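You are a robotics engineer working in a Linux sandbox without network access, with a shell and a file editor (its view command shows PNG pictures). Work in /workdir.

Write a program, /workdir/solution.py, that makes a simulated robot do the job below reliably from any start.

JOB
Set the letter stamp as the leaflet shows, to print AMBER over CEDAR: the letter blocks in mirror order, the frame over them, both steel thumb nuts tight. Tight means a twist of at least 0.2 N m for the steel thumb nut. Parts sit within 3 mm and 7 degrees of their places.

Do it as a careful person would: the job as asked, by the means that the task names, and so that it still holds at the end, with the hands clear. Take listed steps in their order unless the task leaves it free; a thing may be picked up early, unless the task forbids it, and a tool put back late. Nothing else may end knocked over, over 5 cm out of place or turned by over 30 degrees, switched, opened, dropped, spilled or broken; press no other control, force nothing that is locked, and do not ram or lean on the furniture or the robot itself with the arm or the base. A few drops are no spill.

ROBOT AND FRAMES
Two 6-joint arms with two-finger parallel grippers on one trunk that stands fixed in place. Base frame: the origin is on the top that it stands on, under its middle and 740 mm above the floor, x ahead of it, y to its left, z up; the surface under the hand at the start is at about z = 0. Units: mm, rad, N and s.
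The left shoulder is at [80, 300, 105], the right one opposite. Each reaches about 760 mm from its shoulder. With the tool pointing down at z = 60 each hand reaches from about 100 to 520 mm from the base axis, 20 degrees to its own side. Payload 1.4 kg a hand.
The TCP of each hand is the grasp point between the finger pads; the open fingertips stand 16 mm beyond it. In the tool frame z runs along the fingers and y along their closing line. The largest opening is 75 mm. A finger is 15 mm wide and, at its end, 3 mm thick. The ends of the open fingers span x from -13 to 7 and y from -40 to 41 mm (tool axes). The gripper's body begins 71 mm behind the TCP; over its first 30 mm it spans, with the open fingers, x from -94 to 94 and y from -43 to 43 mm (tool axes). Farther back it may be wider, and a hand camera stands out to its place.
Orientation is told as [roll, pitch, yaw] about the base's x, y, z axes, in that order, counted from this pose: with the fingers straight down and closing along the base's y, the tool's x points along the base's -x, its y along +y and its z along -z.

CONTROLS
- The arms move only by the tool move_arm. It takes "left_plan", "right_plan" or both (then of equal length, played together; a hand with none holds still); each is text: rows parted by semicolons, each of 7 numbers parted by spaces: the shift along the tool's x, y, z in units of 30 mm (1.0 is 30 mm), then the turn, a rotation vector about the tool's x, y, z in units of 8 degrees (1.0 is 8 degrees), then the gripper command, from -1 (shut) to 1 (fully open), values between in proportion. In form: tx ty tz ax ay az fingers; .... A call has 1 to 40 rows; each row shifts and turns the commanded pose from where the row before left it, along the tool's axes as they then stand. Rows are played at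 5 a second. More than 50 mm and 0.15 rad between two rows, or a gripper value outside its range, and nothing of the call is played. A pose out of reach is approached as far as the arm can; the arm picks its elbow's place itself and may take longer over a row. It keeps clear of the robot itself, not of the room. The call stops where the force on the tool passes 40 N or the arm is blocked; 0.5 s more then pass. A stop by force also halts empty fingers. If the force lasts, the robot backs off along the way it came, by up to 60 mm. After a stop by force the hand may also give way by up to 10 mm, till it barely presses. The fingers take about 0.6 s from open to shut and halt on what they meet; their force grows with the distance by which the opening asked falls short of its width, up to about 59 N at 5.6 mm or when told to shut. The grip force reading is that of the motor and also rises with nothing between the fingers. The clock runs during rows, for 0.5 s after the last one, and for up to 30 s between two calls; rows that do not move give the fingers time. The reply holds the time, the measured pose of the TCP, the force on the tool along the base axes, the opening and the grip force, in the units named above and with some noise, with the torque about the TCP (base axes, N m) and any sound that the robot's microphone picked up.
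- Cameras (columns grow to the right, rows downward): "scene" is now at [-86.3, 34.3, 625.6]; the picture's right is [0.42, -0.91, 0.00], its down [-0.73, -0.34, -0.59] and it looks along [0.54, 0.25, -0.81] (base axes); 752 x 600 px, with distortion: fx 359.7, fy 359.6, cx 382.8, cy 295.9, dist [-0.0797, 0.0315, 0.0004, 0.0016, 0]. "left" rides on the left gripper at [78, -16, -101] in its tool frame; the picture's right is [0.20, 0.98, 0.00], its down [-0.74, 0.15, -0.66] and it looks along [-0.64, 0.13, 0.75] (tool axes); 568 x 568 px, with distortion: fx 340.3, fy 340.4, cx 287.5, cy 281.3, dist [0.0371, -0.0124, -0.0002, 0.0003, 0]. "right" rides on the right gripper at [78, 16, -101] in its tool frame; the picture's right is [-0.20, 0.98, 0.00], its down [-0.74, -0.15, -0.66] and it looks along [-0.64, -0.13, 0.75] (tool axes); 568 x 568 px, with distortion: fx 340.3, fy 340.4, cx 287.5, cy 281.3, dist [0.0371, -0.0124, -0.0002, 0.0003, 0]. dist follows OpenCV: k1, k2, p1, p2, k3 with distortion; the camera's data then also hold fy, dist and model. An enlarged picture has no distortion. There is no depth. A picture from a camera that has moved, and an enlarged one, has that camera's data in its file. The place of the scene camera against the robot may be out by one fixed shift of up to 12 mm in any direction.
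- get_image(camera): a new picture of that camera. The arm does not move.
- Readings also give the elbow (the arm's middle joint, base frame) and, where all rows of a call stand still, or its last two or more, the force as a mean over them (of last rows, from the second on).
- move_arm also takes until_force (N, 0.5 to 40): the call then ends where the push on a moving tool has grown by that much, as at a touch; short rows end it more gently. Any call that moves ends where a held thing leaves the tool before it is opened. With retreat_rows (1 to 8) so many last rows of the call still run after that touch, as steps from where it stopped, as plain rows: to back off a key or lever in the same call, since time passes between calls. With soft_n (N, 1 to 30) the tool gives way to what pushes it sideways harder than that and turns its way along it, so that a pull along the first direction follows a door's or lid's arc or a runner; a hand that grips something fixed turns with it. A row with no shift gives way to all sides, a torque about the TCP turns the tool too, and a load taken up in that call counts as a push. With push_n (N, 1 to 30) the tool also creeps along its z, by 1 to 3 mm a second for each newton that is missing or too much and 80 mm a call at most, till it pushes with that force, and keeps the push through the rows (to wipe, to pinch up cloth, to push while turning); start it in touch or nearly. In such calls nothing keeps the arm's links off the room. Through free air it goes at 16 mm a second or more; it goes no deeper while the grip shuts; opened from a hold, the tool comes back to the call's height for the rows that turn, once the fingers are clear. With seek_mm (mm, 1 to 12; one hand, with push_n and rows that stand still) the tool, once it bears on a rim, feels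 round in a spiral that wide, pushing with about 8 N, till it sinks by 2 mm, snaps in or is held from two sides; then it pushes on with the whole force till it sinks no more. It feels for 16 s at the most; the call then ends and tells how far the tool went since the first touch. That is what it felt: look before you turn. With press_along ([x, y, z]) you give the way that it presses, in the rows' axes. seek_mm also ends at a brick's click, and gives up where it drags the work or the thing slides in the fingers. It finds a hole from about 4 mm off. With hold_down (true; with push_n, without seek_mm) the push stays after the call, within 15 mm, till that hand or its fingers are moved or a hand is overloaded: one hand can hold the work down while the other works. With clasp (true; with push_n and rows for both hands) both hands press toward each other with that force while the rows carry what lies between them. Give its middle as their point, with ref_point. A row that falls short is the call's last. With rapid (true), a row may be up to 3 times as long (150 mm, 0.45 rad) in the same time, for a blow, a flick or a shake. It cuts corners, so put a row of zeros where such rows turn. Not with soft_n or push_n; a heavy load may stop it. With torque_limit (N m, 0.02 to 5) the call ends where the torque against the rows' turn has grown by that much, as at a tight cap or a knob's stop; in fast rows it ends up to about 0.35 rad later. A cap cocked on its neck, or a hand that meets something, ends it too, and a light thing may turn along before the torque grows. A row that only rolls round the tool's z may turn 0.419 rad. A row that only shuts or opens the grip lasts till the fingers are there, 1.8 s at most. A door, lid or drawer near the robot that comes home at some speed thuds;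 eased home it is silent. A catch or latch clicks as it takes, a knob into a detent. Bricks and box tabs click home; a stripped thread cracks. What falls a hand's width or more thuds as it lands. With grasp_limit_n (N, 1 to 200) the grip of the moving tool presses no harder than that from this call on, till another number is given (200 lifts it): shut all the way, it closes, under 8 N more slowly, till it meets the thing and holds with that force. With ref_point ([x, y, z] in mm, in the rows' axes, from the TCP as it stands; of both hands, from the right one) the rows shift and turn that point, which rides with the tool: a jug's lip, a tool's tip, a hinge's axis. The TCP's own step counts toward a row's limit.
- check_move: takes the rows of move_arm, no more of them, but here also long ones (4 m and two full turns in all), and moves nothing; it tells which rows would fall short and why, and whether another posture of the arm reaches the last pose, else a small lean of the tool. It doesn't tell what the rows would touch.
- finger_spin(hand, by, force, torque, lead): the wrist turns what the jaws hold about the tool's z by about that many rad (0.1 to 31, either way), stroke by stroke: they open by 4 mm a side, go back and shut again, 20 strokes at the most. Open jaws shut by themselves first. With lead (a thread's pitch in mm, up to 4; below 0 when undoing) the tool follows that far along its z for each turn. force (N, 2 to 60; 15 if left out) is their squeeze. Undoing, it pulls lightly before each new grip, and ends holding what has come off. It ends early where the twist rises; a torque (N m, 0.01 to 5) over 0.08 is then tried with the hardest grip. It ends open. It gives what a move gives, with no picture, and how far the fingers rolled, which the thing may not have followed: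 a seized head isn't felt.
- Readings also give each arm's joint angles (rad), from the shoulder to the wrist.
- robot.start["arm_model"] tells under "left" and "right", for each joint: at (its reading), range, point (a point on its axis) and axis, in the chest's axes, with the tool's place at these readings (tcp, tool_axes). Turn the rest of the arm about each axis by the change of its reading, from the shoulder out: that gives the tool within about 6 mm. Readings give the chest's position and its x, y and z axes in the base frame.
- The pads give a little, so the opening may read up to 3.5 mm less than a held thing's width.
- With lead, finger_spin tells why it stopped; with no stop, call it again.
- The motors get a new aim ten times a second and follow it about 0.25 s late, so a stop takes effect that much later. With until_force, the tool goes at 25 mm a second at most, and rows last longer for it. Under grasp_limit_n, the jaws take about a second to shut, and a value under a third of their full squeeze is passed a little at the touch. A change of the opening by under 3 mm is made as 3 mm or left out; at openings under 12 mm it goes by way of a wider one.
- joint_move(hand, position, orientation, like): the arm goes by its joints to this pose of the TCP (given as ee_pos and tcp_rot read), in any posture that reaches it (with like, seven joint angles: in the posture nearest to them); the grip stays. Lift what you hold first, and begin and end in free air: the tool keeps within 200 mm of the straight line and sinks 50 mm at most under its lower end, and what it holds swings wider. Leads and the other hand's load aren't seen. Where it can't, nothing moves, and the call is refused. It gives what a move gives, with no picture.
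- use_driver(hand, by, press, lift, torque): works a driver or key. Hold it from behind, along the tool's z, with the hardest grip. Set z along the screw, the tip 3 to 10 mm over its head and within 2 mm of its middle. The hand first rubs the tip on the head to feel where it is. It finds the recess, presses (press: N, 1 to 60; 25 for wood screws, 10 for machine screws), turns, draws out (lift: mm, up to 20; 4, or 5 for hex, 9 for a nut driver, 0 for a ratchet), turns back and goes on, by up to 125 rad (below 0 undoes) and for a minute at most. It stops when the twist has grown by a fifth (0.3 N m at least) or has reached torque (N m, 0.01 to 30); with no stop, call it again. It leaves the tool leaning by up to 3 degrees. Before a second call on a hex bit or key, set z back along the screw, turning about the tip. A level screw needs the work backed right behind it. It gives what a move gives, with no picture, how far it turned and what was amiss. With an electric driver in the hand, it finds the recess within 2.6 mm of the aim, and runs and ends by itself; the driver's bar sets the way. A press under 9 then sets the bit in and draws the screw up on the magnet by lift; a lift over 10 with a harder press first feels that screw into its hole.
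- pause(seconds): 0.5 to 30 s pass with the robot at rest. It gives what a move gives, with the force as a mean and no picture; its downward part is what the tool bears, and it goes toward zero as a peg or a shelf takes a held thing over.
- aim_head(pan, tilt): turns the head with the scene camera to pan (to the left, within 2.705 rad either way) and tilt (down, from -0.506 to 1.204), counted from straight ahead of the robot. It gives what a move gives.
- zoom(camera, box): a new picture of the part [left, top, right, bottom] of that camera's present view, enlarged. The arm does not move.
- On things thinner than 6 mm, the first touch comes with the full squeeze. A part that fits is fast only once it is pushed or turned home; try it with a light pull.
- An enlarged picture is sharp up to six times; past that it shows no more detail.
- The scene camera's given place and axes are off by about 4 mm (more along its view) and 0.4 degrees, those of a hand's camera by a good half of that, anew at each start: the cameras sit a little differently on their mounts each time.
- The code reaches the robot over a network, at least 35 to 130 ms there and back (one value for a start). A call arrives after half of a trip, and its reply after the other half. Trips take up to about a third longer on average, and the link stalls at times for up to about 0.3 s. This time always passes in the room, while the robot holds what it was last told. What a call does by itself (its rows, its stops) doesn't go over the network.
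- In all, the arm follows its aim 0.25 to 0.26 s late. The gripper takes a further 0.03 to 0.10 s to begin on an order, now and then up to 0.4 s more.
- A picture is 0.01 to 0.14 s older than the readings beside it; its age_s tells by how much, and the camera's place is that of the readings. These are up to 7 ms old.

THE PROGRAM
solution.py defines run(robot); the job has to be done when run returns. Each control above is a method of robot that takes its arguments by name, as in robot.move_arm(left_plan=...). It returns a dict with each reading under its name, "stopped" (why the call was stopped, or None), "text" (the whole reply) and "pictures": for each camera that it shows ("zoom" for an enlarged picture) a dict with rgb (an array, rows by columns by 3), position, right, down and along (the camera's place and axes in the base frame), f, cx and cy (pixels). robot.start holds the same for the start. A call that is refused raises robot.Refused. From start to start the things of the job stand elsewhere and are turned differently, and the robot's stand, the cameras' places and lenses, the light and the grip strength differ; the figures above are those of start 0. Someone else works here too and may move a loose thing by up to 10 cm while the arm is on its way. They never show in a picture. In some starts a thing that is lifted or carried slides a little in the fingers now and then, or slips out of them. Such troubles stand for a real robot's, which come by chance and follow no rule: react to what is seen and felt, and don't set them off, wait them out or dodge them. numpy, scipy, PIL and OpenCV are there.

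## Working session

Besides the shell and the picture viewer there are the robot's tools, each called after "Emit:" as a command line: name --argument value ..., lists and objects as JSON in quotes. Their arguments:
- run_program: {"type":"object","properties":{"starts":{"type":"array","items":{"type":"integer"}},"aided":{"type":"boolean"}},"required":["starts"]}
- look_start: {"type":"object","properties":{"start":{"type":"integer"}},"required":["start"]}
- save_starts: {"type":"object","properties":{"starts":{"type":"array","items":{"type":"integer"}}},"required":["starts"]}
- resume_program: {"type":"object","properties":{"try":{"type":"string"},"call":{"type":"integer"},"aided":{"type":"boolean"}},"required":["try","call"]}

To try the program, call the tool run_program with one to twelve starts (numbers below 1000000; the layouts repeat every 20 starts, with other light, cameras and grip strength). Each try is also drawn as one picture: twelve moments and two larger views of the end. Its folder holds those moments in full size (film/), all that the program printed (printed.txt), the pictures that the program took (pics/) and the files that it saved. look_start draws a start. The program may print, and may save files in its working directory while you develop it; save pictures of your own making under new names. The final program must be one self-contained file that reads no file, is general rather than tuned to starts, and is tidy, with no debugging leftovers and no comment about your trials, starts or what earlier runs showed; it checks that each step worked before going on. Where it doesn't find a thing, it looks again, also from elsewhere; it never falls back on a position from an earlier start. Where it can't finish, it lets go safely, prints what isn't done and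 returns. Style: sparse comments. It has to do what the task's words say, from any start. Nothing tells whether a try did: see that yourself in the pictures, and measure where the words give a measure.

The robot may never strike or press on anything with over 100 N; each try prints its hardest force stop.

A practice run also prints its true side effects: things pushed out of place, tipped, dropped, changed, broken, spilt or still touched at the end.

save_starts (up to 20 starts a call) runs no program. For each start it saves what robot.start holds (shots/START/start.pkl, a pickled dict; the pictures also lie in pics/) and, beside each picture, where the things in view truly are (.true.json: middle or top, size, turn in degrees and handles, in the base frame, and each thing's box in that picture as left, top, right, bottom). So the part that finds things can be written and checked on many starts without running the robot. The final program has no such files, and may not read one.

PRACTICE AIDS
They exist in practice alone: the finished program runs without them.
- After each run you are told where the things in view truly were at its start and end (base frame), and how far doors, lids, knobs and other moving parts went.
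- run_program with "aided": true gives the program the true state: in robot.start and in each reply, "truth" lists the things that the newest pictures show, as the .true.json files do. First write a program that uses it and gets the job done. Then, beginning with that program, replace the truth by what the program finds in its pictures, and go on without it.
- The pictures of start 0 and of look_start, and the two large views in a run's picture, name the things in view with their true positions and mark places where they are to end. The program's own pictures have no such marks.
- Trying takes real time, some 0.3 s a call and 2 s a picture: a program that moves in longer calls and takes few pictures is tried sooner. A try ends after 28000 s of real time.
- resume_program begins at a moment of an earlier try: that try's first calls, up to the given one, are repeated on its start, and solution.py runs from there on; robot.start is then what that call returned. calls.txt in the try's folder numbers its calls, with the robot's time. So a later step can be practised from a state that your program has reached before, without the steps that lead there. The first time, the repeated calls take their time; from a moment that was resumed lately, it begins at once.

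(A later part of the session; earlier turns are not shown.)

```bash
cd /workdir && cat src/g_job.py
```

```text
# ---------------------------------------------------------------- the job

class Job:
    def __init__(self, robot):
        self.robot, self.world = robot, World(robot)
        self.planner = Planner(self.world)
        self.holder, self.tray = self.world.holder, self.world.tray
        self.hand, self.tight = None, set()

    # getting about and looking

    def park(self, hand):
        outward = math.copysign(1, hand.chain.point[0, 1])
        hand.check(hand.run(hand.way(hand.reachable(hand.unpolar(outward * rad(15), 200, 165, 0, -.1, 0)), 165)))

    def use(self, hand):
        if self.hand not in (None, hand):
            self.park(self.hand)
        fresh, self.hand = self.hand is not hand, hand
        return fresh

    def look(self, mark, lens='wide', without=None):
        view = self.hand.picture(lens)
        if not self.world.sight(self.hand, view, mark, without):
            raise Trouble('the %s is not where it was' % mark.name)
        return view

    def look_around(self, mark, enough):
        """Looks at a landmark from several sides with the hands' cameras, till enough() is known."""
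        world, options = self.world, []
        for hand, side, along in itertools.product(world.hands, (-1, 1), (0, -.6, .6)):
            T = mark.T @ hand_down(along * mark.half[0], side * (mark.half[1] + 9), 95, side * (along - math.pi / 2))
            options.append((self.planner.strain(hand, T, 0) + abs(along), len(options), hand, T))
        for cost, _, hand, T in sorted(options)[:6]:
            if enough() or cost == math.inf:
                break
            self.use(hand)
            hand.check(hand.run(hand.way(hand.command(T), 150), rest=2))
            view = self.look(mark)
            if not world.oriented:
                world.orient(view)
            if world.missing():
                world.gather(view, view.on_level((view.w / 2, view.h / 3), 20)[0], 80)

    # carrying

    def call(self, hand, T, mark):
        """Puts a hand to work near T. One that is new here first looks from higher up, and then this gives True."""
        fresh = self.use(hand)
        if fresh:
            high = hand.reachable(shifted(hand.command(T), (100 - T[2, 3]) * UP))
            hand.check(hand.run(hand.way(high, 165) + hand.wind_up(high, high, 0), rest=2))
            self.look(mark)
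        return fresh

    def arrive(self, hand, T, mark, opening):
        self.call(hand, T, mark)
        hand.opening = opening
        hand.come_to(hand.command(T), 7, CLEAR + 22)

    def settle(self, goal, rise, tolerance):
        """Corrects the hand's pose till it is at goal(), which takes a fresh look each time."""
        hand = self.hand
        for attempt in range(7):
            miss = gap(goal(), hand.T)
            error = max(norm(miss[:2]), deg(abs(miss[5])), deg(norm(miss[3:5])) - 1.5 + tolerance)
            if error < tolerance + (0, 0, .15, .3, .6, .9, 2.5)[attempt]:
                return miss
            hand.come_to(nudged(hand.aim, miss * (.65 if attempt and norm(miss[:2]) < 1.5 else 1)), rise)
        raise Trouble('the %s hand does not get to its place' % hand.side)

    def take(self, hand, part, grip):
        rise, mark = 19., part.base
        self.arrive(hand, shifted(part.T @ grip.T, rise * UP), mark, grip.opening)

        def goal():
            self.world.find(part, self.look(mark, without=part))
            return shifted(part.T @ grip.T, rise * UP)

        miss = self.settle(goal, 6, 1.5)
        hand.slide((0, 0, miss[2] - rise), rest=1)
        if not hand.grip(grip.width) and hand.width > grip.width and part.name in LETTERS:
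            hand.set_opening(grip.opening, 4)
            hand.slide(2.5 * UP, rest=1)
            hand.grip(grip.width)
        if not hand.holds(grip.width):
            raise Trouble('the %s was not gripped' % part.label)
        view = self.look(mark, without=part)
        part.home = mark, part.local
        part.put(part.T, hand)
        part.square()
        part.gripped = part.local
        self.world.in_hand(part, view if part.name == 'frame' else hand.picture('close'), standing=True)
        part.gripped = part.local

    def lift_over(self, part, T):
        """Carries the held part to the pose T, clear of what stands on the way."""
        hand = self.hand
        hand.slide(10 * UP, 4)
        hand.come_to(hand.command(T @ inv(part.local)), 6, CLEAR + 4 + norm(part.local[:3, 3]))

    def set_down(self, part, mark, stop):
        """Stands the held part at a stop, which is given in the axes of a landmark."""
        hand = self.hand

        def goal(height):
            return shifted(mark.T @ stop, height * UP) @ inv(part.local)

        hand.come_to(hand.command(goal(10)), 3, 0 if norm(gap(goal(0), hand.T)[:2]) < 15 else CLEAR + 30)
        view = self.look(mark)
        self.world.in_hand(part, view if part.name == 'frame' else hand.picture('close'))
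        hand.come_to(nudged(hand.aim, gap(goal(3), hand.T)), 2)
        self.look(mark)
        hand.slide((0, 0, gap(goal(-.5), hand.T)[2]), 2, rest=1)
        part.put(flat(*part.T[:2, 3], stop[2, 3], yaw_of(part.T)), mark)
        hand.set_opening(min(75, hand.width + 10), 4)
        hand.slide(22 * UP)

    def fetch(self, name, places, grips, any_grips):
        """Takes a part in a grip that suits one of some places on the holder; gives that part and place."""
        for _ in range(7):
            goals = [self.holder.T @ place for place in places]
            legs = [(self.planner.route(p, goals, grips, any_grips, self.hand), p) for p in self.world.loose(name)]
            leg, part = min(legs, key=lambda c: c[0].cost, default=(Leg(), None))
            if not leg.hand:
                break
            mark, goal = part.base, inv(self.holder.T if leg.last else part.base.T) @ leg.goal
            if self.call(leg.hand, part.T @ leg.grip.T, mark):
                continue
            self.take(leg.hand, part, leg.grip)
            if leg.last:
                return part, goal
            self.set_down(part, mark, goal)
        raise Trouble('no %s can be brought to the holder' % label(name))

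    # assembling

    def insert(self, part, entry, sink, tolerance, play):
        """Lowers the held part from the pose entry, where it first meets the holder, till it is seen to be in.
        Gives False if it doesn't go in or has slid by more than play in the fingers."""
        hand, lens = self.hand, 'wide' if part.name == 'frame' else 'close'
        rise, aside = 20 if part.name in LETTERS else 12, np.zeros(3)

        def goal(height):
            view = hand.picture(lens)
            if not self.world.sight(hand, view, self.holder):
                raise Trouble('the holder is not where it was')
            self.world.in_hand(part, view)
            return shifted(self.holder.T @ entry, aside + height * UP) @ inv(part.local)

        self.lift_over(part, shifted(self.holder.T @ entry, 23 * UP))
        self.look(self.holder)
        hand.come_to(nudged(hand.aim, gap(goal(4), hand.T)), rise, 0)
        for offset in (0, 0, .9, -.9, 1.7, -1.7):
            aside = offset * hand.T[:3, 0] * (1, 1, 0)
            miss = self.settle(lambda: goal(3), rise, tolerance)
            if part.slid() > play:
                break
            hover = hand.aim
            hand.slide((0, 0, miss[2] - 3 - sink), 1.5, rest=1)
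            after = gap(goal(0), hand.T)
            if 1.5 < after[2] < sink - 1.5:
                hand.slide(-2.5 * UP, 1.5, rest=1)
                after = gap(goal(0), hand.T)
            self.report(miss, after)
            if after[2] > sink - 1.8:
                return True
            hand.come_to(nudged(hover, after * (1, 1, 0, 0, 0, 0) + miss * (0, 0, 1, 1, 1, 1)), rise, 0)
        return False

    def report(self, *a):
        pass

    def mount(self, name, entries, grips, any_grips, sink, tolerance, play):
        """Brings a part to one of the entries of its seat and sets it in by about sink mm."""
        for _ in range(3):
            part, entry = self.fetch(name, entries, grips, any_grips)
            if self.insert(part, entry, sink, tolerance, play):
                return part
            self.set_down(part, *part.home)
        raise Trouble('the %s does not go into its place' % label(name))

    def leave(self, part, seat, opening):
        """Lets go of a part over its seat and checks that it sits there."""
        self.hand.set_opening(opening, 4)
        part.base, part.local, part.seat = self.holder, SEATS[seat][1], seat
        self.hand.slide(24 * UP, 5, rest=2)
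        self.world.check_seat(seat, self.look(self.holder, 'wide' if part.name == 'frame' else 'close', part))
        if not self.world.seated(seat):
            raise Trouble('the %s does not sit in its place' % part.label)

    def set_row(self, row):
        """Fills five pockets from one end, so that the fingers have a neighbour on one side only."""
        def cost(side):
            name, pocket = SEATS[row[2]]
            return min([self.planner.route(part, [self.holder.T @ pocket], letter_grips((0, 180), (side,)), letter_grips(),
                                           self.hand).cost for part in self.world.loose(name)], default=0)

        seated = self.world.seated
        side = -1 if seated(row[0]) else 1 if seated(row[-1]) else min((-1, 1), key=cost)
        for seat in row[::-side]:
            if not seated(seat):
                name, pocket = SEATS[seat]
                grips = letter_grips((0, 180), [s for s in (-1, 1) if seat + s in row and seated(seat + s)])
                part = self.mount(name, [shifted(pocket, POCKET_DEPTH * UP)], grips, letter_grips(), 6, .6, 3.5)
                self.leave(part, seat, 21)

    def set_frame(self, seat):
        T = self.world.loose('frame')[0].T
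        floor = RIM if self.holder.outside(T[:3, 3]) < 5 else TRAY_FLOOR if self.tray.outside(T[:3, 3]) < 30 else 0
        grips = frame_grips(T[2, 3] - floor)
        part = self.mount('frame', [flat(0, 0, STUD_TOP, yaw) for yaw in (0, math.pi)], grips, grips, 8, .7, 30)
        tips = apply(self.hand.T, box_corners((-5.7, -30, TIP), (7.3, 30, TIP)))[:, 2].min()
        self.hand.slide((0, 0, RIM + 1.5 - min(tips, part.T[2, 3])), 1.5, rest=1)
        self.leave(part, seat, 70)
        self.press_frame(self.world.seated(seat))

    def press_frame(self, frame):
        """Pushes the frame home, should it hang on the way, with the shut fingers between the rows."""
        leg = self.planner.leg(frame, frame.T, [frame.T], frame_grips(.8), self.hand)
        if leg.hand:
            def goal():
                self.look(self.holder, without=frame)
                return self.holder.T @ above

            above = flat(0, 0, RIM + FRAME_TOP + 18, 0) @ leg.grip.T
            self.arrive(leg.hand, self.holder.T @ above, self.holder, 0)
            miss = self.settle(goal, 6, 2)
            leg.hand.slide((0, 0, miss[2] - 21), 2, rest=1)
            self.leave(frame, frame.seat, 0)

    def set_nut(self, seat):
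        entries = [flat(SEATS[seat][1][0, 3], 0, STUD_TOP, yaw) for yaw in np.radians(np.arange(0, 360, 30))]
        self.leave(self.mount('nut', entries, NUT_GRIPS, NUT_GRIPS, NUT_LEAD, .7, 6), seat, 34)

    def tighten(self, nut):
        """Runs a nut down stroke by stroke, then turns it slowly till the wrist feels it tight."""
        hand, first, last = self.planner.stroke(nut.T, self.hand)
        if not hand or first - last < .9:
            raise Trouble('no hand has room to turn the nut')
        grip, first = Grip(25.4, NUT_BOSS + 1.5, 0, 0, 0), first - .2

        def at(yaw, rise=0.):
            return shifted(flat(*nut.T[:3, 3], yaw), rise * UP) @ grip.T

        def arc(start, end, step=.14):
            return [nudged(hand.command(at(a)), lag) for a in np.linspace(start, end, math.ceil(abs(end - start) / step) + 2)[1:]]

        def look(rise=0.):
            view = self.look(self.holder, 'close', nut)
            fit = best_fit('nut', view, [nut.T], doubt((.1, .1, 1, .005, .005, 1e-4)), self.world.around(nut))
            if fit.support < .5:
                raise Trouble('the nut is not on its stud')
            nut.local = shifted(nut.local, gap(fit.T, nut.T)[2] * UP)
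            return at(first, rise)

        def regrip():
            hand.set_opening(34)
            yaw = first + wrap(hand_yaw(hand.T) - first + 2) - 2
            hand.check(hand.run(arc(yaw, first + .2) + arc(first + .2, first), rest=1))
            for _ in range(3):
                miss = gap(look(), hand.T)
                if norm(miss[:2]) < 2.2 and abs(miss[2]) < 2:
                    break
                lag[:3] += miss[:3] * .7
                hand.check(hand.run(hand.line(nudged(hand.command(at(first)), lag), 2), rest=1))
            if not hand.grip(grip.width):
                raise Trouble('the nut was not gripped')

        self.arrive(hand, at(first, 18), self.holder, 34)
        miss = self.settle(lambda: look(18), 6, 1.5)
        hand.slide((0, 0, miss[2] - 18))
        free, turned, lag = [.05], 0., np.clip(gap(hand.aim, hand.command(at(first))), -8, 8) * (1, 1, 1, 1, 1, 0)
        while turned < 75:
            regrip()
            stopped = hand.run(arc(first, last), rest=1, torque_limit=.25)
            twist = hand.reply[hand.side + '_torque'][2]
            turned += first - last
            self.report('stroke', deg(first - last), stopped, nut.T[2, 3], hand.reply[hand.side + '_wrist_force'], twist, hand.width)
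            if not stopped and twist < np.median(free) + .15:
                free.append(twist)
            elif nut.T[2, 3] < NUT_SEAT + 2.5:
                regrip()
                twists = [0.]
                for M in arc(first, first - .7, .05):
                    hand.check(hand.run([M], rest=2))
                    twists.append(hand.reply[hand.side + '_torque'][2] - np.median(free))
                    if min(twists[-2:]) > .36:
                        break
                self.report('twists', np.array(twists))
                if np.minimum(twists[1:], twists[:-1]).max() > .26:
                    hand.set_opening(34, 4)
                    hand.slide(24 * UP, 5)
                    return self.tight.add(nut.seat)
        raise Trouble('the nut does not get tight')

    # the whole

    def back_off(self):
        """Takes the working hand out of the way, with what it still holds."""
        hand, part = self.hand, self.world.held()
        if hand:
            hand.run([], rest=2)
            if part and hand.width < 7:
                self.world.parts.remove(part)
            if not self.world.held():
                hand.set_opening(min(75, hand.width + 7), 4)
            hand.slide(max(0., 80 - hand.T[2, 3]) * UP, 5)
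            self.park(hand)
            self.hand = hand if self.world.held() else None

    def take_stock(self, attempt):
        """Gets the hands clear and empty, and finds where everything is."""
        world = self.world
        self.back_off()
        for hand in world.hands:
            if not hand.lenses:
                self.park(hand)
                hand.find_fingers()
        world.survey(*((0, 1), (.3, .95), (-.3, .95))[attempt % 3])
        if world.held():
            self.set_down(world.held(), *world.held().home)
        self.look_around(self.holder, lambda: world.oriented)
        for mark in (self.tray, self.holder):
            self.look_around(mark, lambda: not world.missing())
        if not world.oriented:
            raise Trouble("the holder's red strip is not in sight")
        self.tight = {seat for seat in self.tight if world.seated(seat)}

    def undone(self):
        return ['the %s is not in its place' % label(name) if not self.world.seated(seat) else 'a nut is not tight'
                for seat, (name, _) in enumerate(SEATS)
                if not self.world.seated(seat) or (name == 'nut' and seat not in self.tight)]

    def next_stage(self):
        """Does the letters, or else the frame and the nuts; what is done is checked before more is put over it."""
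        seated = self.world.seated
        if not all(seated(seat) for seat in range(10)):
            if seated(10):
                raise Trouble('a letter is not seen under the frame')
            for row in (range(5), range(5, 10)):
                self.set_row(row)
            return
        if not seated(10):
            if not self.world.loose('frame'):
                raise Trouble('the frame is not in sight')
            self.set_frame(10)
        elif seated(10).T[2, 3] > RIM + 2 and not (seated(11) or seated(12)):
            self.press_frame(seated(10))
        for seat in (11, 12):
            if not seated(seat):
                self.set_nut(seat)
            if seat not in self.tight:
                self.tighten(seated(seat))

    def let_go(self):
        """Lowers what is still held till it touches, and opens the hand."""
        hand, part = self.hand, self.world.held()
        if part:
            mark, stop = part.home
            T = mark.T @ stop @ inv(part.local)
            hand.come_to(hand.command(shifted(T, 25 * UP)), 3, CLEAR + 30)
            hand.run(hand.line(hand.command(T), 2), until_force=8)
            self.world.parts.remove(part)
        self.back_off()

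    def run(self):
        stuck, left = 0, len(SEATS) + 1
        for _ in range(40):
            try:
                self.take_stock(stuck)
                if not self.undone():
                    return print('Done: the stamp is set and both nuts are tight.')
                self.next_stage()
            except (Trouble, self.robot.Refused) as trouble:
                print('Looking again:', trouble)
                self.planner.setbacks += [self.hand.T] if self.hand else []
            stuck, left = (0 if len(self.undone()) < left else stuck + 1), min(left, len(self.undone()))
            if stuck > 6:
                break
        try:
            self.let_go()
        except (Trouble, self.robot.Refused) as trouble:
            print('While letting go:', trouble)
        print('Not done:', '; '.join(self.undone()) or 'the last check')


def run(robot):
    Job(robot).run()
```

```bash
cd /workdir && cat src/a_geom.py src/b_vision.py
```

```text
"""Sets a letter stamp to print AMBER over CEDAR: letter blocks, locking frame, two thumb nuts."""
import cmath
import collections
import itertools
import math

import cv2
import numpy as np
from scipy.spatial.transform import Rotation

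rad, deg = math.radians, math.degrees
UP = np.array([0., 0., 1.])
TOOL_DOWN = np.diag([-1., 1., -1.])


# ---------------------------------------------------------------- poses

def pose(p=(0, 0, 0), R=None):
    T = np.eye(4)
    T[:3, 3] = p
    if R is not None:
        T[:3, :3] = R
    return T


def turn(v):
    return cv2.Rodrigues(np.asarray(v, float))[0]


def turn_vector(R):
    return Rotation.from_matrix(R[:3, :3]).as_rotvec()


def flat(x, y, z, yaw):
    return pose((x, y, z), turn((0, 0, yaw)))


def hand_down(x, y, z, yaw):
    return pose((x, y, z), turn((0, 0, yaw)) @ TOOL_DOWN)


def inv(T):
    return pose(-T[:3, :3].T @ T[:3, 3], T[:3, :3].T)


def apply(T, P):
    return np.asarray(P, float) @ T[:3, :3].T + T[:3, 3]


def shifted(T, d):
    return pose(T[:3, 3] + d, T[:3, :3])


def nudged(T, d):
    """T shifted by d[:3] and turned about its own origin by d[3:], in the outer axes."""
    return pose(T[:3, 3] + d[:3], turn(d[3:]) @ T[:3, :3])


def gap(A, B):
    """The nudge that takes B to A."""
    return np.r_[A[:3, 3] - B[:3, 3], turn_vector(A[:3, :3] @ B[:3, :3].T)]


def yaw_of(T):
    return math.atan2(T[1, 0], T[0, 0])


def hand_yaw(T):
    return math.atan2(-T[0, 1], T[1, 1])


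def tilt_of(T):
    return math.acos(min(1., max(-1., T[2, 2])))


def wrap(a, period=2 * math.pi):
    return (a + period / 2) % period - period / 2


def norm(v):
    return float(np.linalg.norm(v))


def steps(half, step):
    n = int(half / step + .5)
    return np.arange(-n, n + 1) * step


class Chain:
    """Kinematics of one arm."""

    def __init__(self, model, chest):
        self.used = [i for i, a in enumerate(model['axis']) if norm(a) > .5]
        self.zero = np.array(model['at'])[self.used]
        self.range = np.array(model['range'])[self.used]
        self.point = apply(chest, np.array(model['point'])[self.used])
        self.axis = np.array(model['axis'])[self.used] @ chest[:3, :3].T
        self.axis /= np.linalg.norm(self.axis, axis=1, keepdims=True)
        axes = Rotation.from_matrix(np.array(model['tool_axes']).T).as_matrix()
        self.tool = chest @ pose(model['tcp'], axes)
        self.across = np.cross(self.axis[5], self.axis[4])
        self.wrist = apply(inv(self.tool), self.point[5] + self.axis[5] * ((self.point[4] - self.point[5]) @ self.axis[5]))

    def forward(self, q):
        """The tool's pose and its Jacobian."""
        T, points, axes = np.eye(4), [], []
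        for angle, p, a in zip(q - self.zero, self.point, self.axis):
            points.append(apply(T, p))
            axes.append(T[:3, :3] @ a)
            R = turn(a * angle)
            T = T @ pose(p - R @ p, R)
        T = T @ self.tool
        axes = np.array(axes)
        return T, np.vstack([np.cross(axes, T[:3, 3] - np.array(points)).T, axes.T])

    def solve(self, T):
        """Joint angles for a pose, elbow up, and how far the tightest joint is from its limit (below 0: too far)."""
        pitch_axis, yaw_axis, roll_axis = self.axis[[1, 4, 5]]
        ahead = np.array([pitch_axis[1], -pitch_axis[0], 0])
        wrist = apply(T, self.wrist) - self.point[0]
        bearing = wrap(math.atan2(wrist[1], wrist[0]) - math.atan2(ahead[1], ahead[0]))
        R = turn(-bearing * UP) @ T[:3, :3] @ self.tool[:3, :3].T
        yaw = math.asin(np.clip(pitch_axis @ roll_axis, -1, 1)) - math.asin(np.clip(pitch_axis @ R @ roll_axis, -1, 1))
        yawed = turn(yaw_axis * yaw)

        def planar(v):
            return complex(v @ ahead, -v[2])

        pitch = cmath.phase(planar(R @ roll_axis) / planar(yawed @ roll_axis))
        roll = (turn(pitch_axis * pitch) @ yawed).T @ R @ yaw_axis
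        roll = math.atan2(roll @ self.across, roll @ yaw_axis)
        upper, fore = planar(self.point[2] - self.point[1]), planar(self.point[3] - self.point[2])
        reach = (complex(math.hypot(wrist[0], wrist[1]), -wrist[2]) - planar(self.point[1] - self.point[0])
                 - planar(apply(self.tool, self.wrist) - self.point[3]) * cmath.exp(1j * pitch))
        bend = (abs(reach) ** 2 - abs(upper) ** 2 - abs(fore) ** 2) / (2 * abs(upper) * abs(fore))
        elbow = math.acos(np.clip(bend, -1, 1)) - cmath.phase(fore / upper)
        shoulder = cmath.phase(reach / (upper + fore * cmath.exp(1j * elbow)))
        q = self.zero + (bearing * self.axis[0, 2], shoulder, elbow, pitch - shoulder - elbow, yaw, roll)
        return q, float(min(np.minimum(q - self.range[:, 0], self.range[:, 1] - q).min(), 3 * (.97 - abs(bend))))

    def nearest(self, T):
        """T, or a pose near it if a joint would pass its limit."""
        q = self.solve(T)[0]
        within = np.clip(q, self.range[:, 0] + .012, self.range[:, 1] - .012)
        return nudged(T, self.forward(q)[1] @ (within - q)) if 0 < norm(within - q) < .2 else T


# ---------------------------------------------------------------- pictures and edge fitting

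class View:
    """One picture with its camera."""

    def __init__(self, pic, blur=.7):
        axes = np.array([pic['right'], pic['down'], pic['along']], float).T
        self.T = self.given = pose(pic['position'], Rotation.from_matrix(axes).as_matrix())
        self.f = np.array([pic['f'], pic.get('fy', pic['f'])])
        self.c = np.array([pic['cx'], pic['cy']])
        self.dist = np.array(pic['dist'], float) if pic.get('dist') is not None else np.zeros(5)
        self.rgb = cv2.GaussianBlur(np.asarray(pic['rgb'], np.float32)[..., :3], (0, 0), blur)
        self.tone = np.log(self.rgb + 25)
        self.grey = self.tone.mean(2)
        self.h, self.w = self.rgb.shape[:2]
        self.free = np.ones((self.h, self.w), np.uint8)
        self.maps, self.lens = {}, 'wide'

    def colour(self, name):
        """A map from -1 to 1 of how much each pixel looks like brass, wood or red paint."""
        if name not in self.maps:
            tone = np.log(self.rgb + 8)
            a, b = tone[..., 0] - tone[..., 1] - .05, tone[..., 1] - tone[..., 2] - .09
            margins = {'brass': (b - .45, .6 * b - a), 'red': (a - .3, a - b - .25),
                       'wood': (a - .17, b - .1, a - .55 * b, 2.2 * b - a)}[name]
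            self.maps[name] = np.clip(np.min(margins, 0) / .06, -1, 1)
        return self.maps[name]

    def local(self, P):
        return (np.asarray(P, float) - self.T[:3, 3]) @ self.T[:3, :3]

    def pixels(self, C):
        z = np.maximum(C[..., 2], 1.)
        x, y = np.clip(C[..., 0] / z, -1.8, 1.8), np.clip(C[..., 1] / z, -1.8, 1.8)
        k1, k2, p1, p2, _ = self.dist
        r2 = x * x + y * y
        s = 1 + (k1 + k2 * np.minimum(r2, 2.)) * np.minimum(r2, 2.)
        return np.stack([x * s + 2 * p1 * x * y + p2 * (r2 + 2 * x * x),
                         y * s + p1 * (r2 + 2 * y * y) + 2 * p2 * x * y], -1) * self.f + self.c

    def project(self, P):
        return self.pixels(self.local(P))

    def on_level(self, uv, z):
        """Where the rays through pixels meet the level z."""
        K = np.array([[self.f[0], 0, self.c[0]], [0, self.f[1], self.c[1]], [0, 0, 1]])
        xy = cv2.undistortPoints(np.asarray(uv, float).reshape(-1, 1, 2), K, self.dist)[:, 0]
        d = np.c_[xy, np.ones(len(xy))] @ self.T[:3, :3].T
        return self.T[:3, 3] + d * ((z - self.T[2, 3]) / np.minimum(d[:, 2], -1e-3))[:, None]

    def sample(self, image, uv):
        uv = np.asarray(uv, np.float32)
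        grid = uv.reshape(-1, 2)
        n = len(grid)
        grid = np.resize(grid, (n // 512 + 1, 512, 2))
        out = cv2.remap(image, grid, None, cv2.INTER_LINEAR, borderMode=cv2.BORDER_REPLICATE)
        return out.reshape((-1,) + image.shape[2:])[:n].reshape(uv.shape[:-1] + image.shape[2:])

    def shows(self, uv, margin=2):
        u, v = np.rint(uv[..., 0]).astype(int), np.rint(uv[..., 1]).astype(int)
        inside = (u >= margin) & (u < self.w - margin) & (v >= margin) & (v < self.h - margin)
        return inside & (self.free[np.clip(v, 0, self.h - 1), np.clip(u, 0, self.w - 1)] > 0)

    def plan(self, middle, half, scale):
        """The level of a point, half mm around it, as seen from straight above with scale pixels to the mm."""
        n, height = int(half * scale), 1e5
        X, Y = np.meshgrid(np.arange(-n, n + 1) / scale, np.arange(n, -n - 1, -1) / scale)
        uv = self.project(middle + np.stack([X, Y, 0 * X], -1))
        plan = View(dict(rgb=self.sample(self.rgb, uv), position=middle + height * UP, f=scale * height, cx=n, cy=n,
                         right=(1, 0, 0), down=(0, -1, 0), along=-UP), blur=.3)
        plan.free = self.shows(uv).astype(np.uint8)
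        return plan

    def cover(self, P, grow=2):
        """Leaves out the part of the picture that the hull of the points P fills."""
        hull = cv2.convexHull(np.rint(self.project(P)).astype(np.int32))
        cv2.fillConvexPoly(self.free, hull, 0)
        cv2.polylines(self.free, [hull], True, 0, max(1, int(2 * grow)))


def box_corners(lo, hi):
    return np.array([[x, y, z] for x in (lo[0], hi[0]) for y in (lo[1], hi[1]) for z in (lo[2], hi[2])], float)


def loop(points):
    return [(points[i - 1], points[i]) for i in range(len(points))]


def rectangle(x, y, half_x, half_y, z):
    return loop([(x - half_x, y - half_y, z), (x + half_x, y - half_y, z),
                 (x + half_x, y + half_y, z), (x - half_x, y + half_y, z)])


def circle(x, y, r, z, n=16):
    r *= 1 / math.cos(math.pi / n)
    return loop([(x + r * math.cos(a), y + r * math.sin(a), z) for a in np.arange(n) * 2 * math.pi / n])


def uprights(half_x, half_y, z0, z1):
    return [((x, y, z0), (x, y, z1)) for x in (-half_x, half_x) for y in (-half_y, half_y)]


def grid(xs, ys, z, sign):
    return [(x, y, z, sign) for x in xs for y in ys]


class Shape:
    """A part as straight edges, upright cylinders (x, y, r, z0, z1), boxes that hide things, and spots
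    (x, y, z, sign) that do or don't have the colour of what it stands on."""

    def __init__(self, edges=(), boxes=(), posts=(), spots=(), frames=None):
        self.edges = np.array(edges, float).reshape(-1, 2, 3)
        self.boxes = np.array(boxes, float).reshape(-1, 2, 3)
        self.posts = np.array(posts, float).reshape(-1, 5)
        self.spots = np.array(spots, float).reshape(-1, 4)
        self.frames = np.array([np.eye(4)] * len(self.boxes) if frames is None else frames).reshape(-1, 4, 4)
        self.rough, self.top = self, self.edges[..., 2].max(initial=0)

    @staticmethod
    def joined(members):
        edges, boxes, posts, spots, frames = [], [], [], [], []
        for shape, T in ((shape.rough, T) for shape, T in members):
            edges += list(apply(T, shape.edges))
            boxes += list(shape.boxes)
            frames += list(shape.frames @ inv(T))
            spots += [(*apply(T, s[:3]), s[3]) for s in shape.spots]
            for x, y, r, z0, z1 in shape.posts:
                a, b = apply(T, [(x, y, z0), (x, y, z1)])
                if b[2] - a[2] > .9 * (z1 - z0):
                    posts.append((a[0], a[1], r, a[2], b[2]))
        return Shape(edges, boxes, posts, spots, frames)

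    def hides(self, P, eye):
        """Which of the points P are hidden from the eye."""
        both = np.vstack([P, eye]) @ self.frames[:, :3, :3].transpose(0, 2, 1) + self.frames[:, None, :3, 3]
        P, d = both[:, :-1], both[:, -1:] - both[:, :-1]
        d = np.where(np.abs(d) < 1e-9, 1e-9, d)
        a, b = (self.boxes[:, :1] + .05 - P) / d, (self.boxes[:, 1:] - .05 - P) / d
        near, far = np.minimum(a, b).max(2), np.maximum(a, b).min(2)
        return ((far > np.maximum(near, 0)) & (near < 1)).any(0)

    def distance(self, P):
        """How near the points P come to the boxes."""
        P = P @ self.frames[:, :3, :3].transpose(0, 2, 1) + self.frames[:, None, :3, 3]
        return np.linalg.norm(P - np.clip(P, self.boxes[:, :1], self.boxes[:, 1:]), axis=2).min(initial=99)

    def outline(self, eye):
        edges = [self.edges]
        for x, y, r, z0, z1 in self.posts:
            toward = math.atan2(eye[1] - y, eye[0] - x)
            spread = math.acos(min(1., r / max(r, math.hypot(eye[0] - x, eye[1] - y))))
            arc = [(x + r * math.cos(a), y + r * math.sin(a)) for a in toward + np.linspace(-spread, spread, 9)]
            edges.append([((*p, z0), (*p, z1)) for p in (arc[0], arc[-1])])
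            edges.append([((*a, z0), (*b, z0)) for a, b in zip(arc, arc[1:])])
        return np.concatenate(edges)

    def visible(self, P, view, T, others):
        W, eye = apply(T, P), view.T[:3, 3]
        keep = view.shows(view.project(W), 4) & (view.local(W)[:, 2] > 20)
        keep[keep] = ~self.hides(P[keep], apply(inv(T), eye))
        if others is not None:
            keep[keep] = ~others.hides(W[keep], eye)
        return keep

    def marks(self, view, T, others=None, spacing=12):
        """Short visible pieces of the edges: their middles and half-lengths, in the part's axes."""
        edges = self.outline(apply(inv(T), view.T[:3, 3]))
        ends = view.project(apply(T, edges))
        length = np.linalg.norm(ends[:, 1] - ends[:, 0], axis=1)
        count = np.clip(np.rint(length / spacing), 1, 60).astype(int) * (length > 3)
        which = np.repeat(np.arange(len(edges)), count)
        step = (edges[which, 1] - edges[which, 0]) / count[which, None]
        rank = np.arange(len(which)) - np.repeat(np.cumsum(count) - count, count)
        P = edges[which, 0] + step * (rank + .5)[:, None]
        keep = self.visible(P, view, T, others)
        return P[keep], step[keep] * .4

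    def seen_spots(self, view, T, others=None):
        spots = self.spots[self.visible(self.spots[:, :3], view, T, others)]
        return view.project(apply(T, spots[:, :3])), spots[:, 3]

    def match(self, view, T, colour, others=None):
        """The share of the spots that have the colour expected."""
        uv, sign = self.seen_spots(view, T, others)
        return float((sign * view.sample(view.colour(colour), uv)).mean() + 1) / 2 if len(uv) else 0.


def edge_profiles(view, W, half, reach):
    """Edge strength across each piece, and how its place across changes with a shift of the piece."""
    uv = view.project(W)
    along = view.project(W + half) - uv
    across = along[:, ::-1] * [1, -1] / np.maximum(np.linalg.norm(along, axis=1, keepdims=True), 1e-6)
    step = .5 if reach <= 8 else 1.
    offsets = np.arange(-reach - step, reach + step + .01, step)
    grid = (uv[:, None, None] + across[:, None, None] * offsets[None, :, None, None]
            + along[:, None, None] * np.linspace(-1, 1, 5)[None, None, :, None])
    line = view.sample(view.tone, grid).mean(2)
    strength = np.linalg.norm(line[:, 2:] - line[:, :-2], axis=2) / (2 * step)
    strength *= view.shows(grid[:, 1:-1, 2])
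    slope = np.stack([((view.project(W + e) - uv) * across).sum(1) for e in np.eye(3) * .1], 1) * 10
    return offsets[1:-1], strength, slope


def edge_peaks(offsets, strength):
    """The few strongest edges on each profile: places and weights."""
    a, b, c = strength[:, :-2], strength[:, 1:-1], strength[:, 2:]
    height = np.where((b > a) & (b >= c) & (a > 0) & (c > 0), b, 0)
    place = offsets[1:-1] + (offsets[1] - offsets[0]) * .5 * (a - c) / np.minimum(a - 2 * b + c, -1e-9)
    best = np.argsort(-height, axis=1)[:, :6]
    height, place = np.take_along_axis(height, best, 1), np.take_along_axis(place, best, 1)
    weight = height ** 2 / (height ** 2 + .03 ** 2) * np.sqrt(height / (height[:, :1] + 1e-9))
    return np.where(height > 0, place, 0), weight


class Fit:
    def __init__(self, T, support, count, information):
        self.T, self.support, self.count, self.information, self.pull = T, support, count, information, None


def doubt(spread, T=np.eye(4)):
    """The covariance of a nudge, from its spread along and about the axes of T (mm and rad)."""
    axes = np.kron(np.eye(2), T[:3, :3])
    return axes @ np.diag(np.square(spread)) @ axes.T


def fit_edges(shape, T, views, covariance, reach, others=None, prior=None, spacing=12):
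    """Moves a part from the pose T till its edges lie on those in the pictures, searching reach mm wide."""
    prior = T if prior is None else prior
    stiffness = np.linalg.inv(covariance)
    support, count, H = 0., 0, np.zeros((6, 6))
    for width in (reach, reach * .55, reach * .3, reach * .15, 0):
        rows, places, weights, widths = [], [], [], []
        for view in views:
            P, half = shape.marks(view, T, others, spacing)
            if len(P) < 3:
                continue
            W = apply(T, P)
            pixels = max(3., min(60., width * view.f[0] / np.median(view.local(W)[:, 2])))
            offsets, strength, slope = edge_profiles(view, W, half @ T[:3, :3].T, math.ceil(pixels) + 1)
            place, weight = edge_peaks(offsets, strength)
            rows.append(np.c_[slope, np.cross(W - T[:3, 3], slope)])
            places.append(place)
            weights.append(weight)
            widths.append(np.full(len(P), pixels))
        if not rows:
            return Fit(T, 0., 0, H)
        J, place, weight, widths = (np.concatenate(a) for a in (rows, places, weights, widths))
        start, d = gap(T, prior), np.zeros(6)
        for scale in (.55, .5, .45, .4, .35, .3, .3, .3):
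            sigma = widths * scale
            miss = place - (J @ d)[:, None]
            vote = weight * np.exp(-.5 * (miss / sigma[:, None]) ** 2)
            total = vote.sum(1)
            trust = total / (total + .15) / sigma ** 2 / 4
            H = (J * trust[:, None]).T @ J
            pull = J.T @ (trust * (vote * miss).sum(1) / (total + 1e-9))
            d += np.linalg.solve(H + stiffness, pull - stiffness @ (start + d))
        T = nudged(T, d)
        support, count = float(np.minimum(vote.max(1) * 2, 1).mean()), len(J)
    return Fit(T, support, count, H)


def edge_maps(view, slack):
    """For eight directions: how much of an edge lies within some pixels, above the local average."""
    if slack not in view.maps:
        tone = cv2.GaussianBlur(view.tone, (0, 0), .8)
        gx, gy = (cv2.Sobel(tone, cv2.CV_32F, *o, scale=1 / 8) for o in ((1, 0), (0, 1)))
        xx, xy, yy = (gx * gx).sum(2), (gx * gy).sum(2), (gy * gy).sum(2)
        clear = cv2.erode(view.free, np.ones((3, 3), np.uint8))
        disc = cv2.getStructuringElement(cv2.MORPH_ELLIPSE, (2 * slack + 1,) * 2)
        view.maps[slack] = []
        for a in np.arange(8) * math.pi / 8:
            c, s = math.cos(a), math.sin(a)
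            power = xx * c * c + 2 * xy * c * s + yy * s * s
            edge = power / (power + .025 ** 2) * (power / (xx + yy + 1e-12)) ** 4 * clear
            edge = cv2.blur(cv2.dilate(edge, disc), (slack + 1, slack + 1))
            view.maps[slack].append((edge - .7 * cv2.blur(edge, (41, 41))) * view.free)
    return view.maps[slack]


def search_edges(shape, T, view, span, yaws=(0,), lifts=(0,), others=None, colour=None, slack=3, keep=4, each=2):
    """The likeliest poses of a part within span mm of T with their scores, best first."""
    maps, found = list(edge_maps(view, slack)), []
    if colour:
        maps.append(cv2.blur(view.colour(colour), (5, 5)) * view.free)
    n = max(2, int(min(220, span * view.f[0] / max(50., view.local(T[:3, 3])[2]))))
    maps = [cv2.copyMakeBorder(m, n, n, n, n, cv2.BORDER_CONSTANT, value=0) for m in maps]
    for yaw in yaws:
        for lift in lifts:
            U = nudged(T, np.array([0, 0, lift, 0, 0, yaw]))
            P, half = shape.marks(view, U, others, 9)
            if len(P) < 8:
                continue
            uv = view.project(apply(U, P))
            along = view.project(apply(U, P + half)) - uv
            kind = np.rint(np.arctan2(along[:, 0], -along[:, 1]) / (math.pi / 8)).astype(int) % 8
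            terms = [(maps[k], p, 1 / len(P)) for p, k in zip(uv, kind)]
            if colour:
                spots, signs = shape.seen_spots(view, U, others)
                terms += [(maps[8], p, .4 * sign / len(signs)) for p, sign in zip(spots, signs)]
            score = np.zeros((2 * n + 1, 2 * n + 1), np.float32)
            for image, p, weight in terms:
                u, v = np.rint(p).astype(int)
                score = cv2.scaleAdd(image[v:v + 2 * n + 1, u:u + 2 * n + 1], weight, score)
            middle, eye = uv.mean(0), view.T[:3, 3]
            for _ in range(each):
                _, best, _, (u, v) = cv2.minMaxLoc(score)
                cv2.circle(score, (u, v), 4 * slack, -1e3, -1)
                a, b = (np.r_[(m - view.c) / view.f, 1] for m in (middle, middle + (u - n, v - n)))
                R = turn(view.T[:3, :3] @ np.cross(a, b) / norm(a) / norm(b))
                found.append((best, pose(eye + R @ (U[:3, 3] - eye), R @ U[:3, :3])))
    return sorted(found, key=lambda f: -f[0])[:keep]
```

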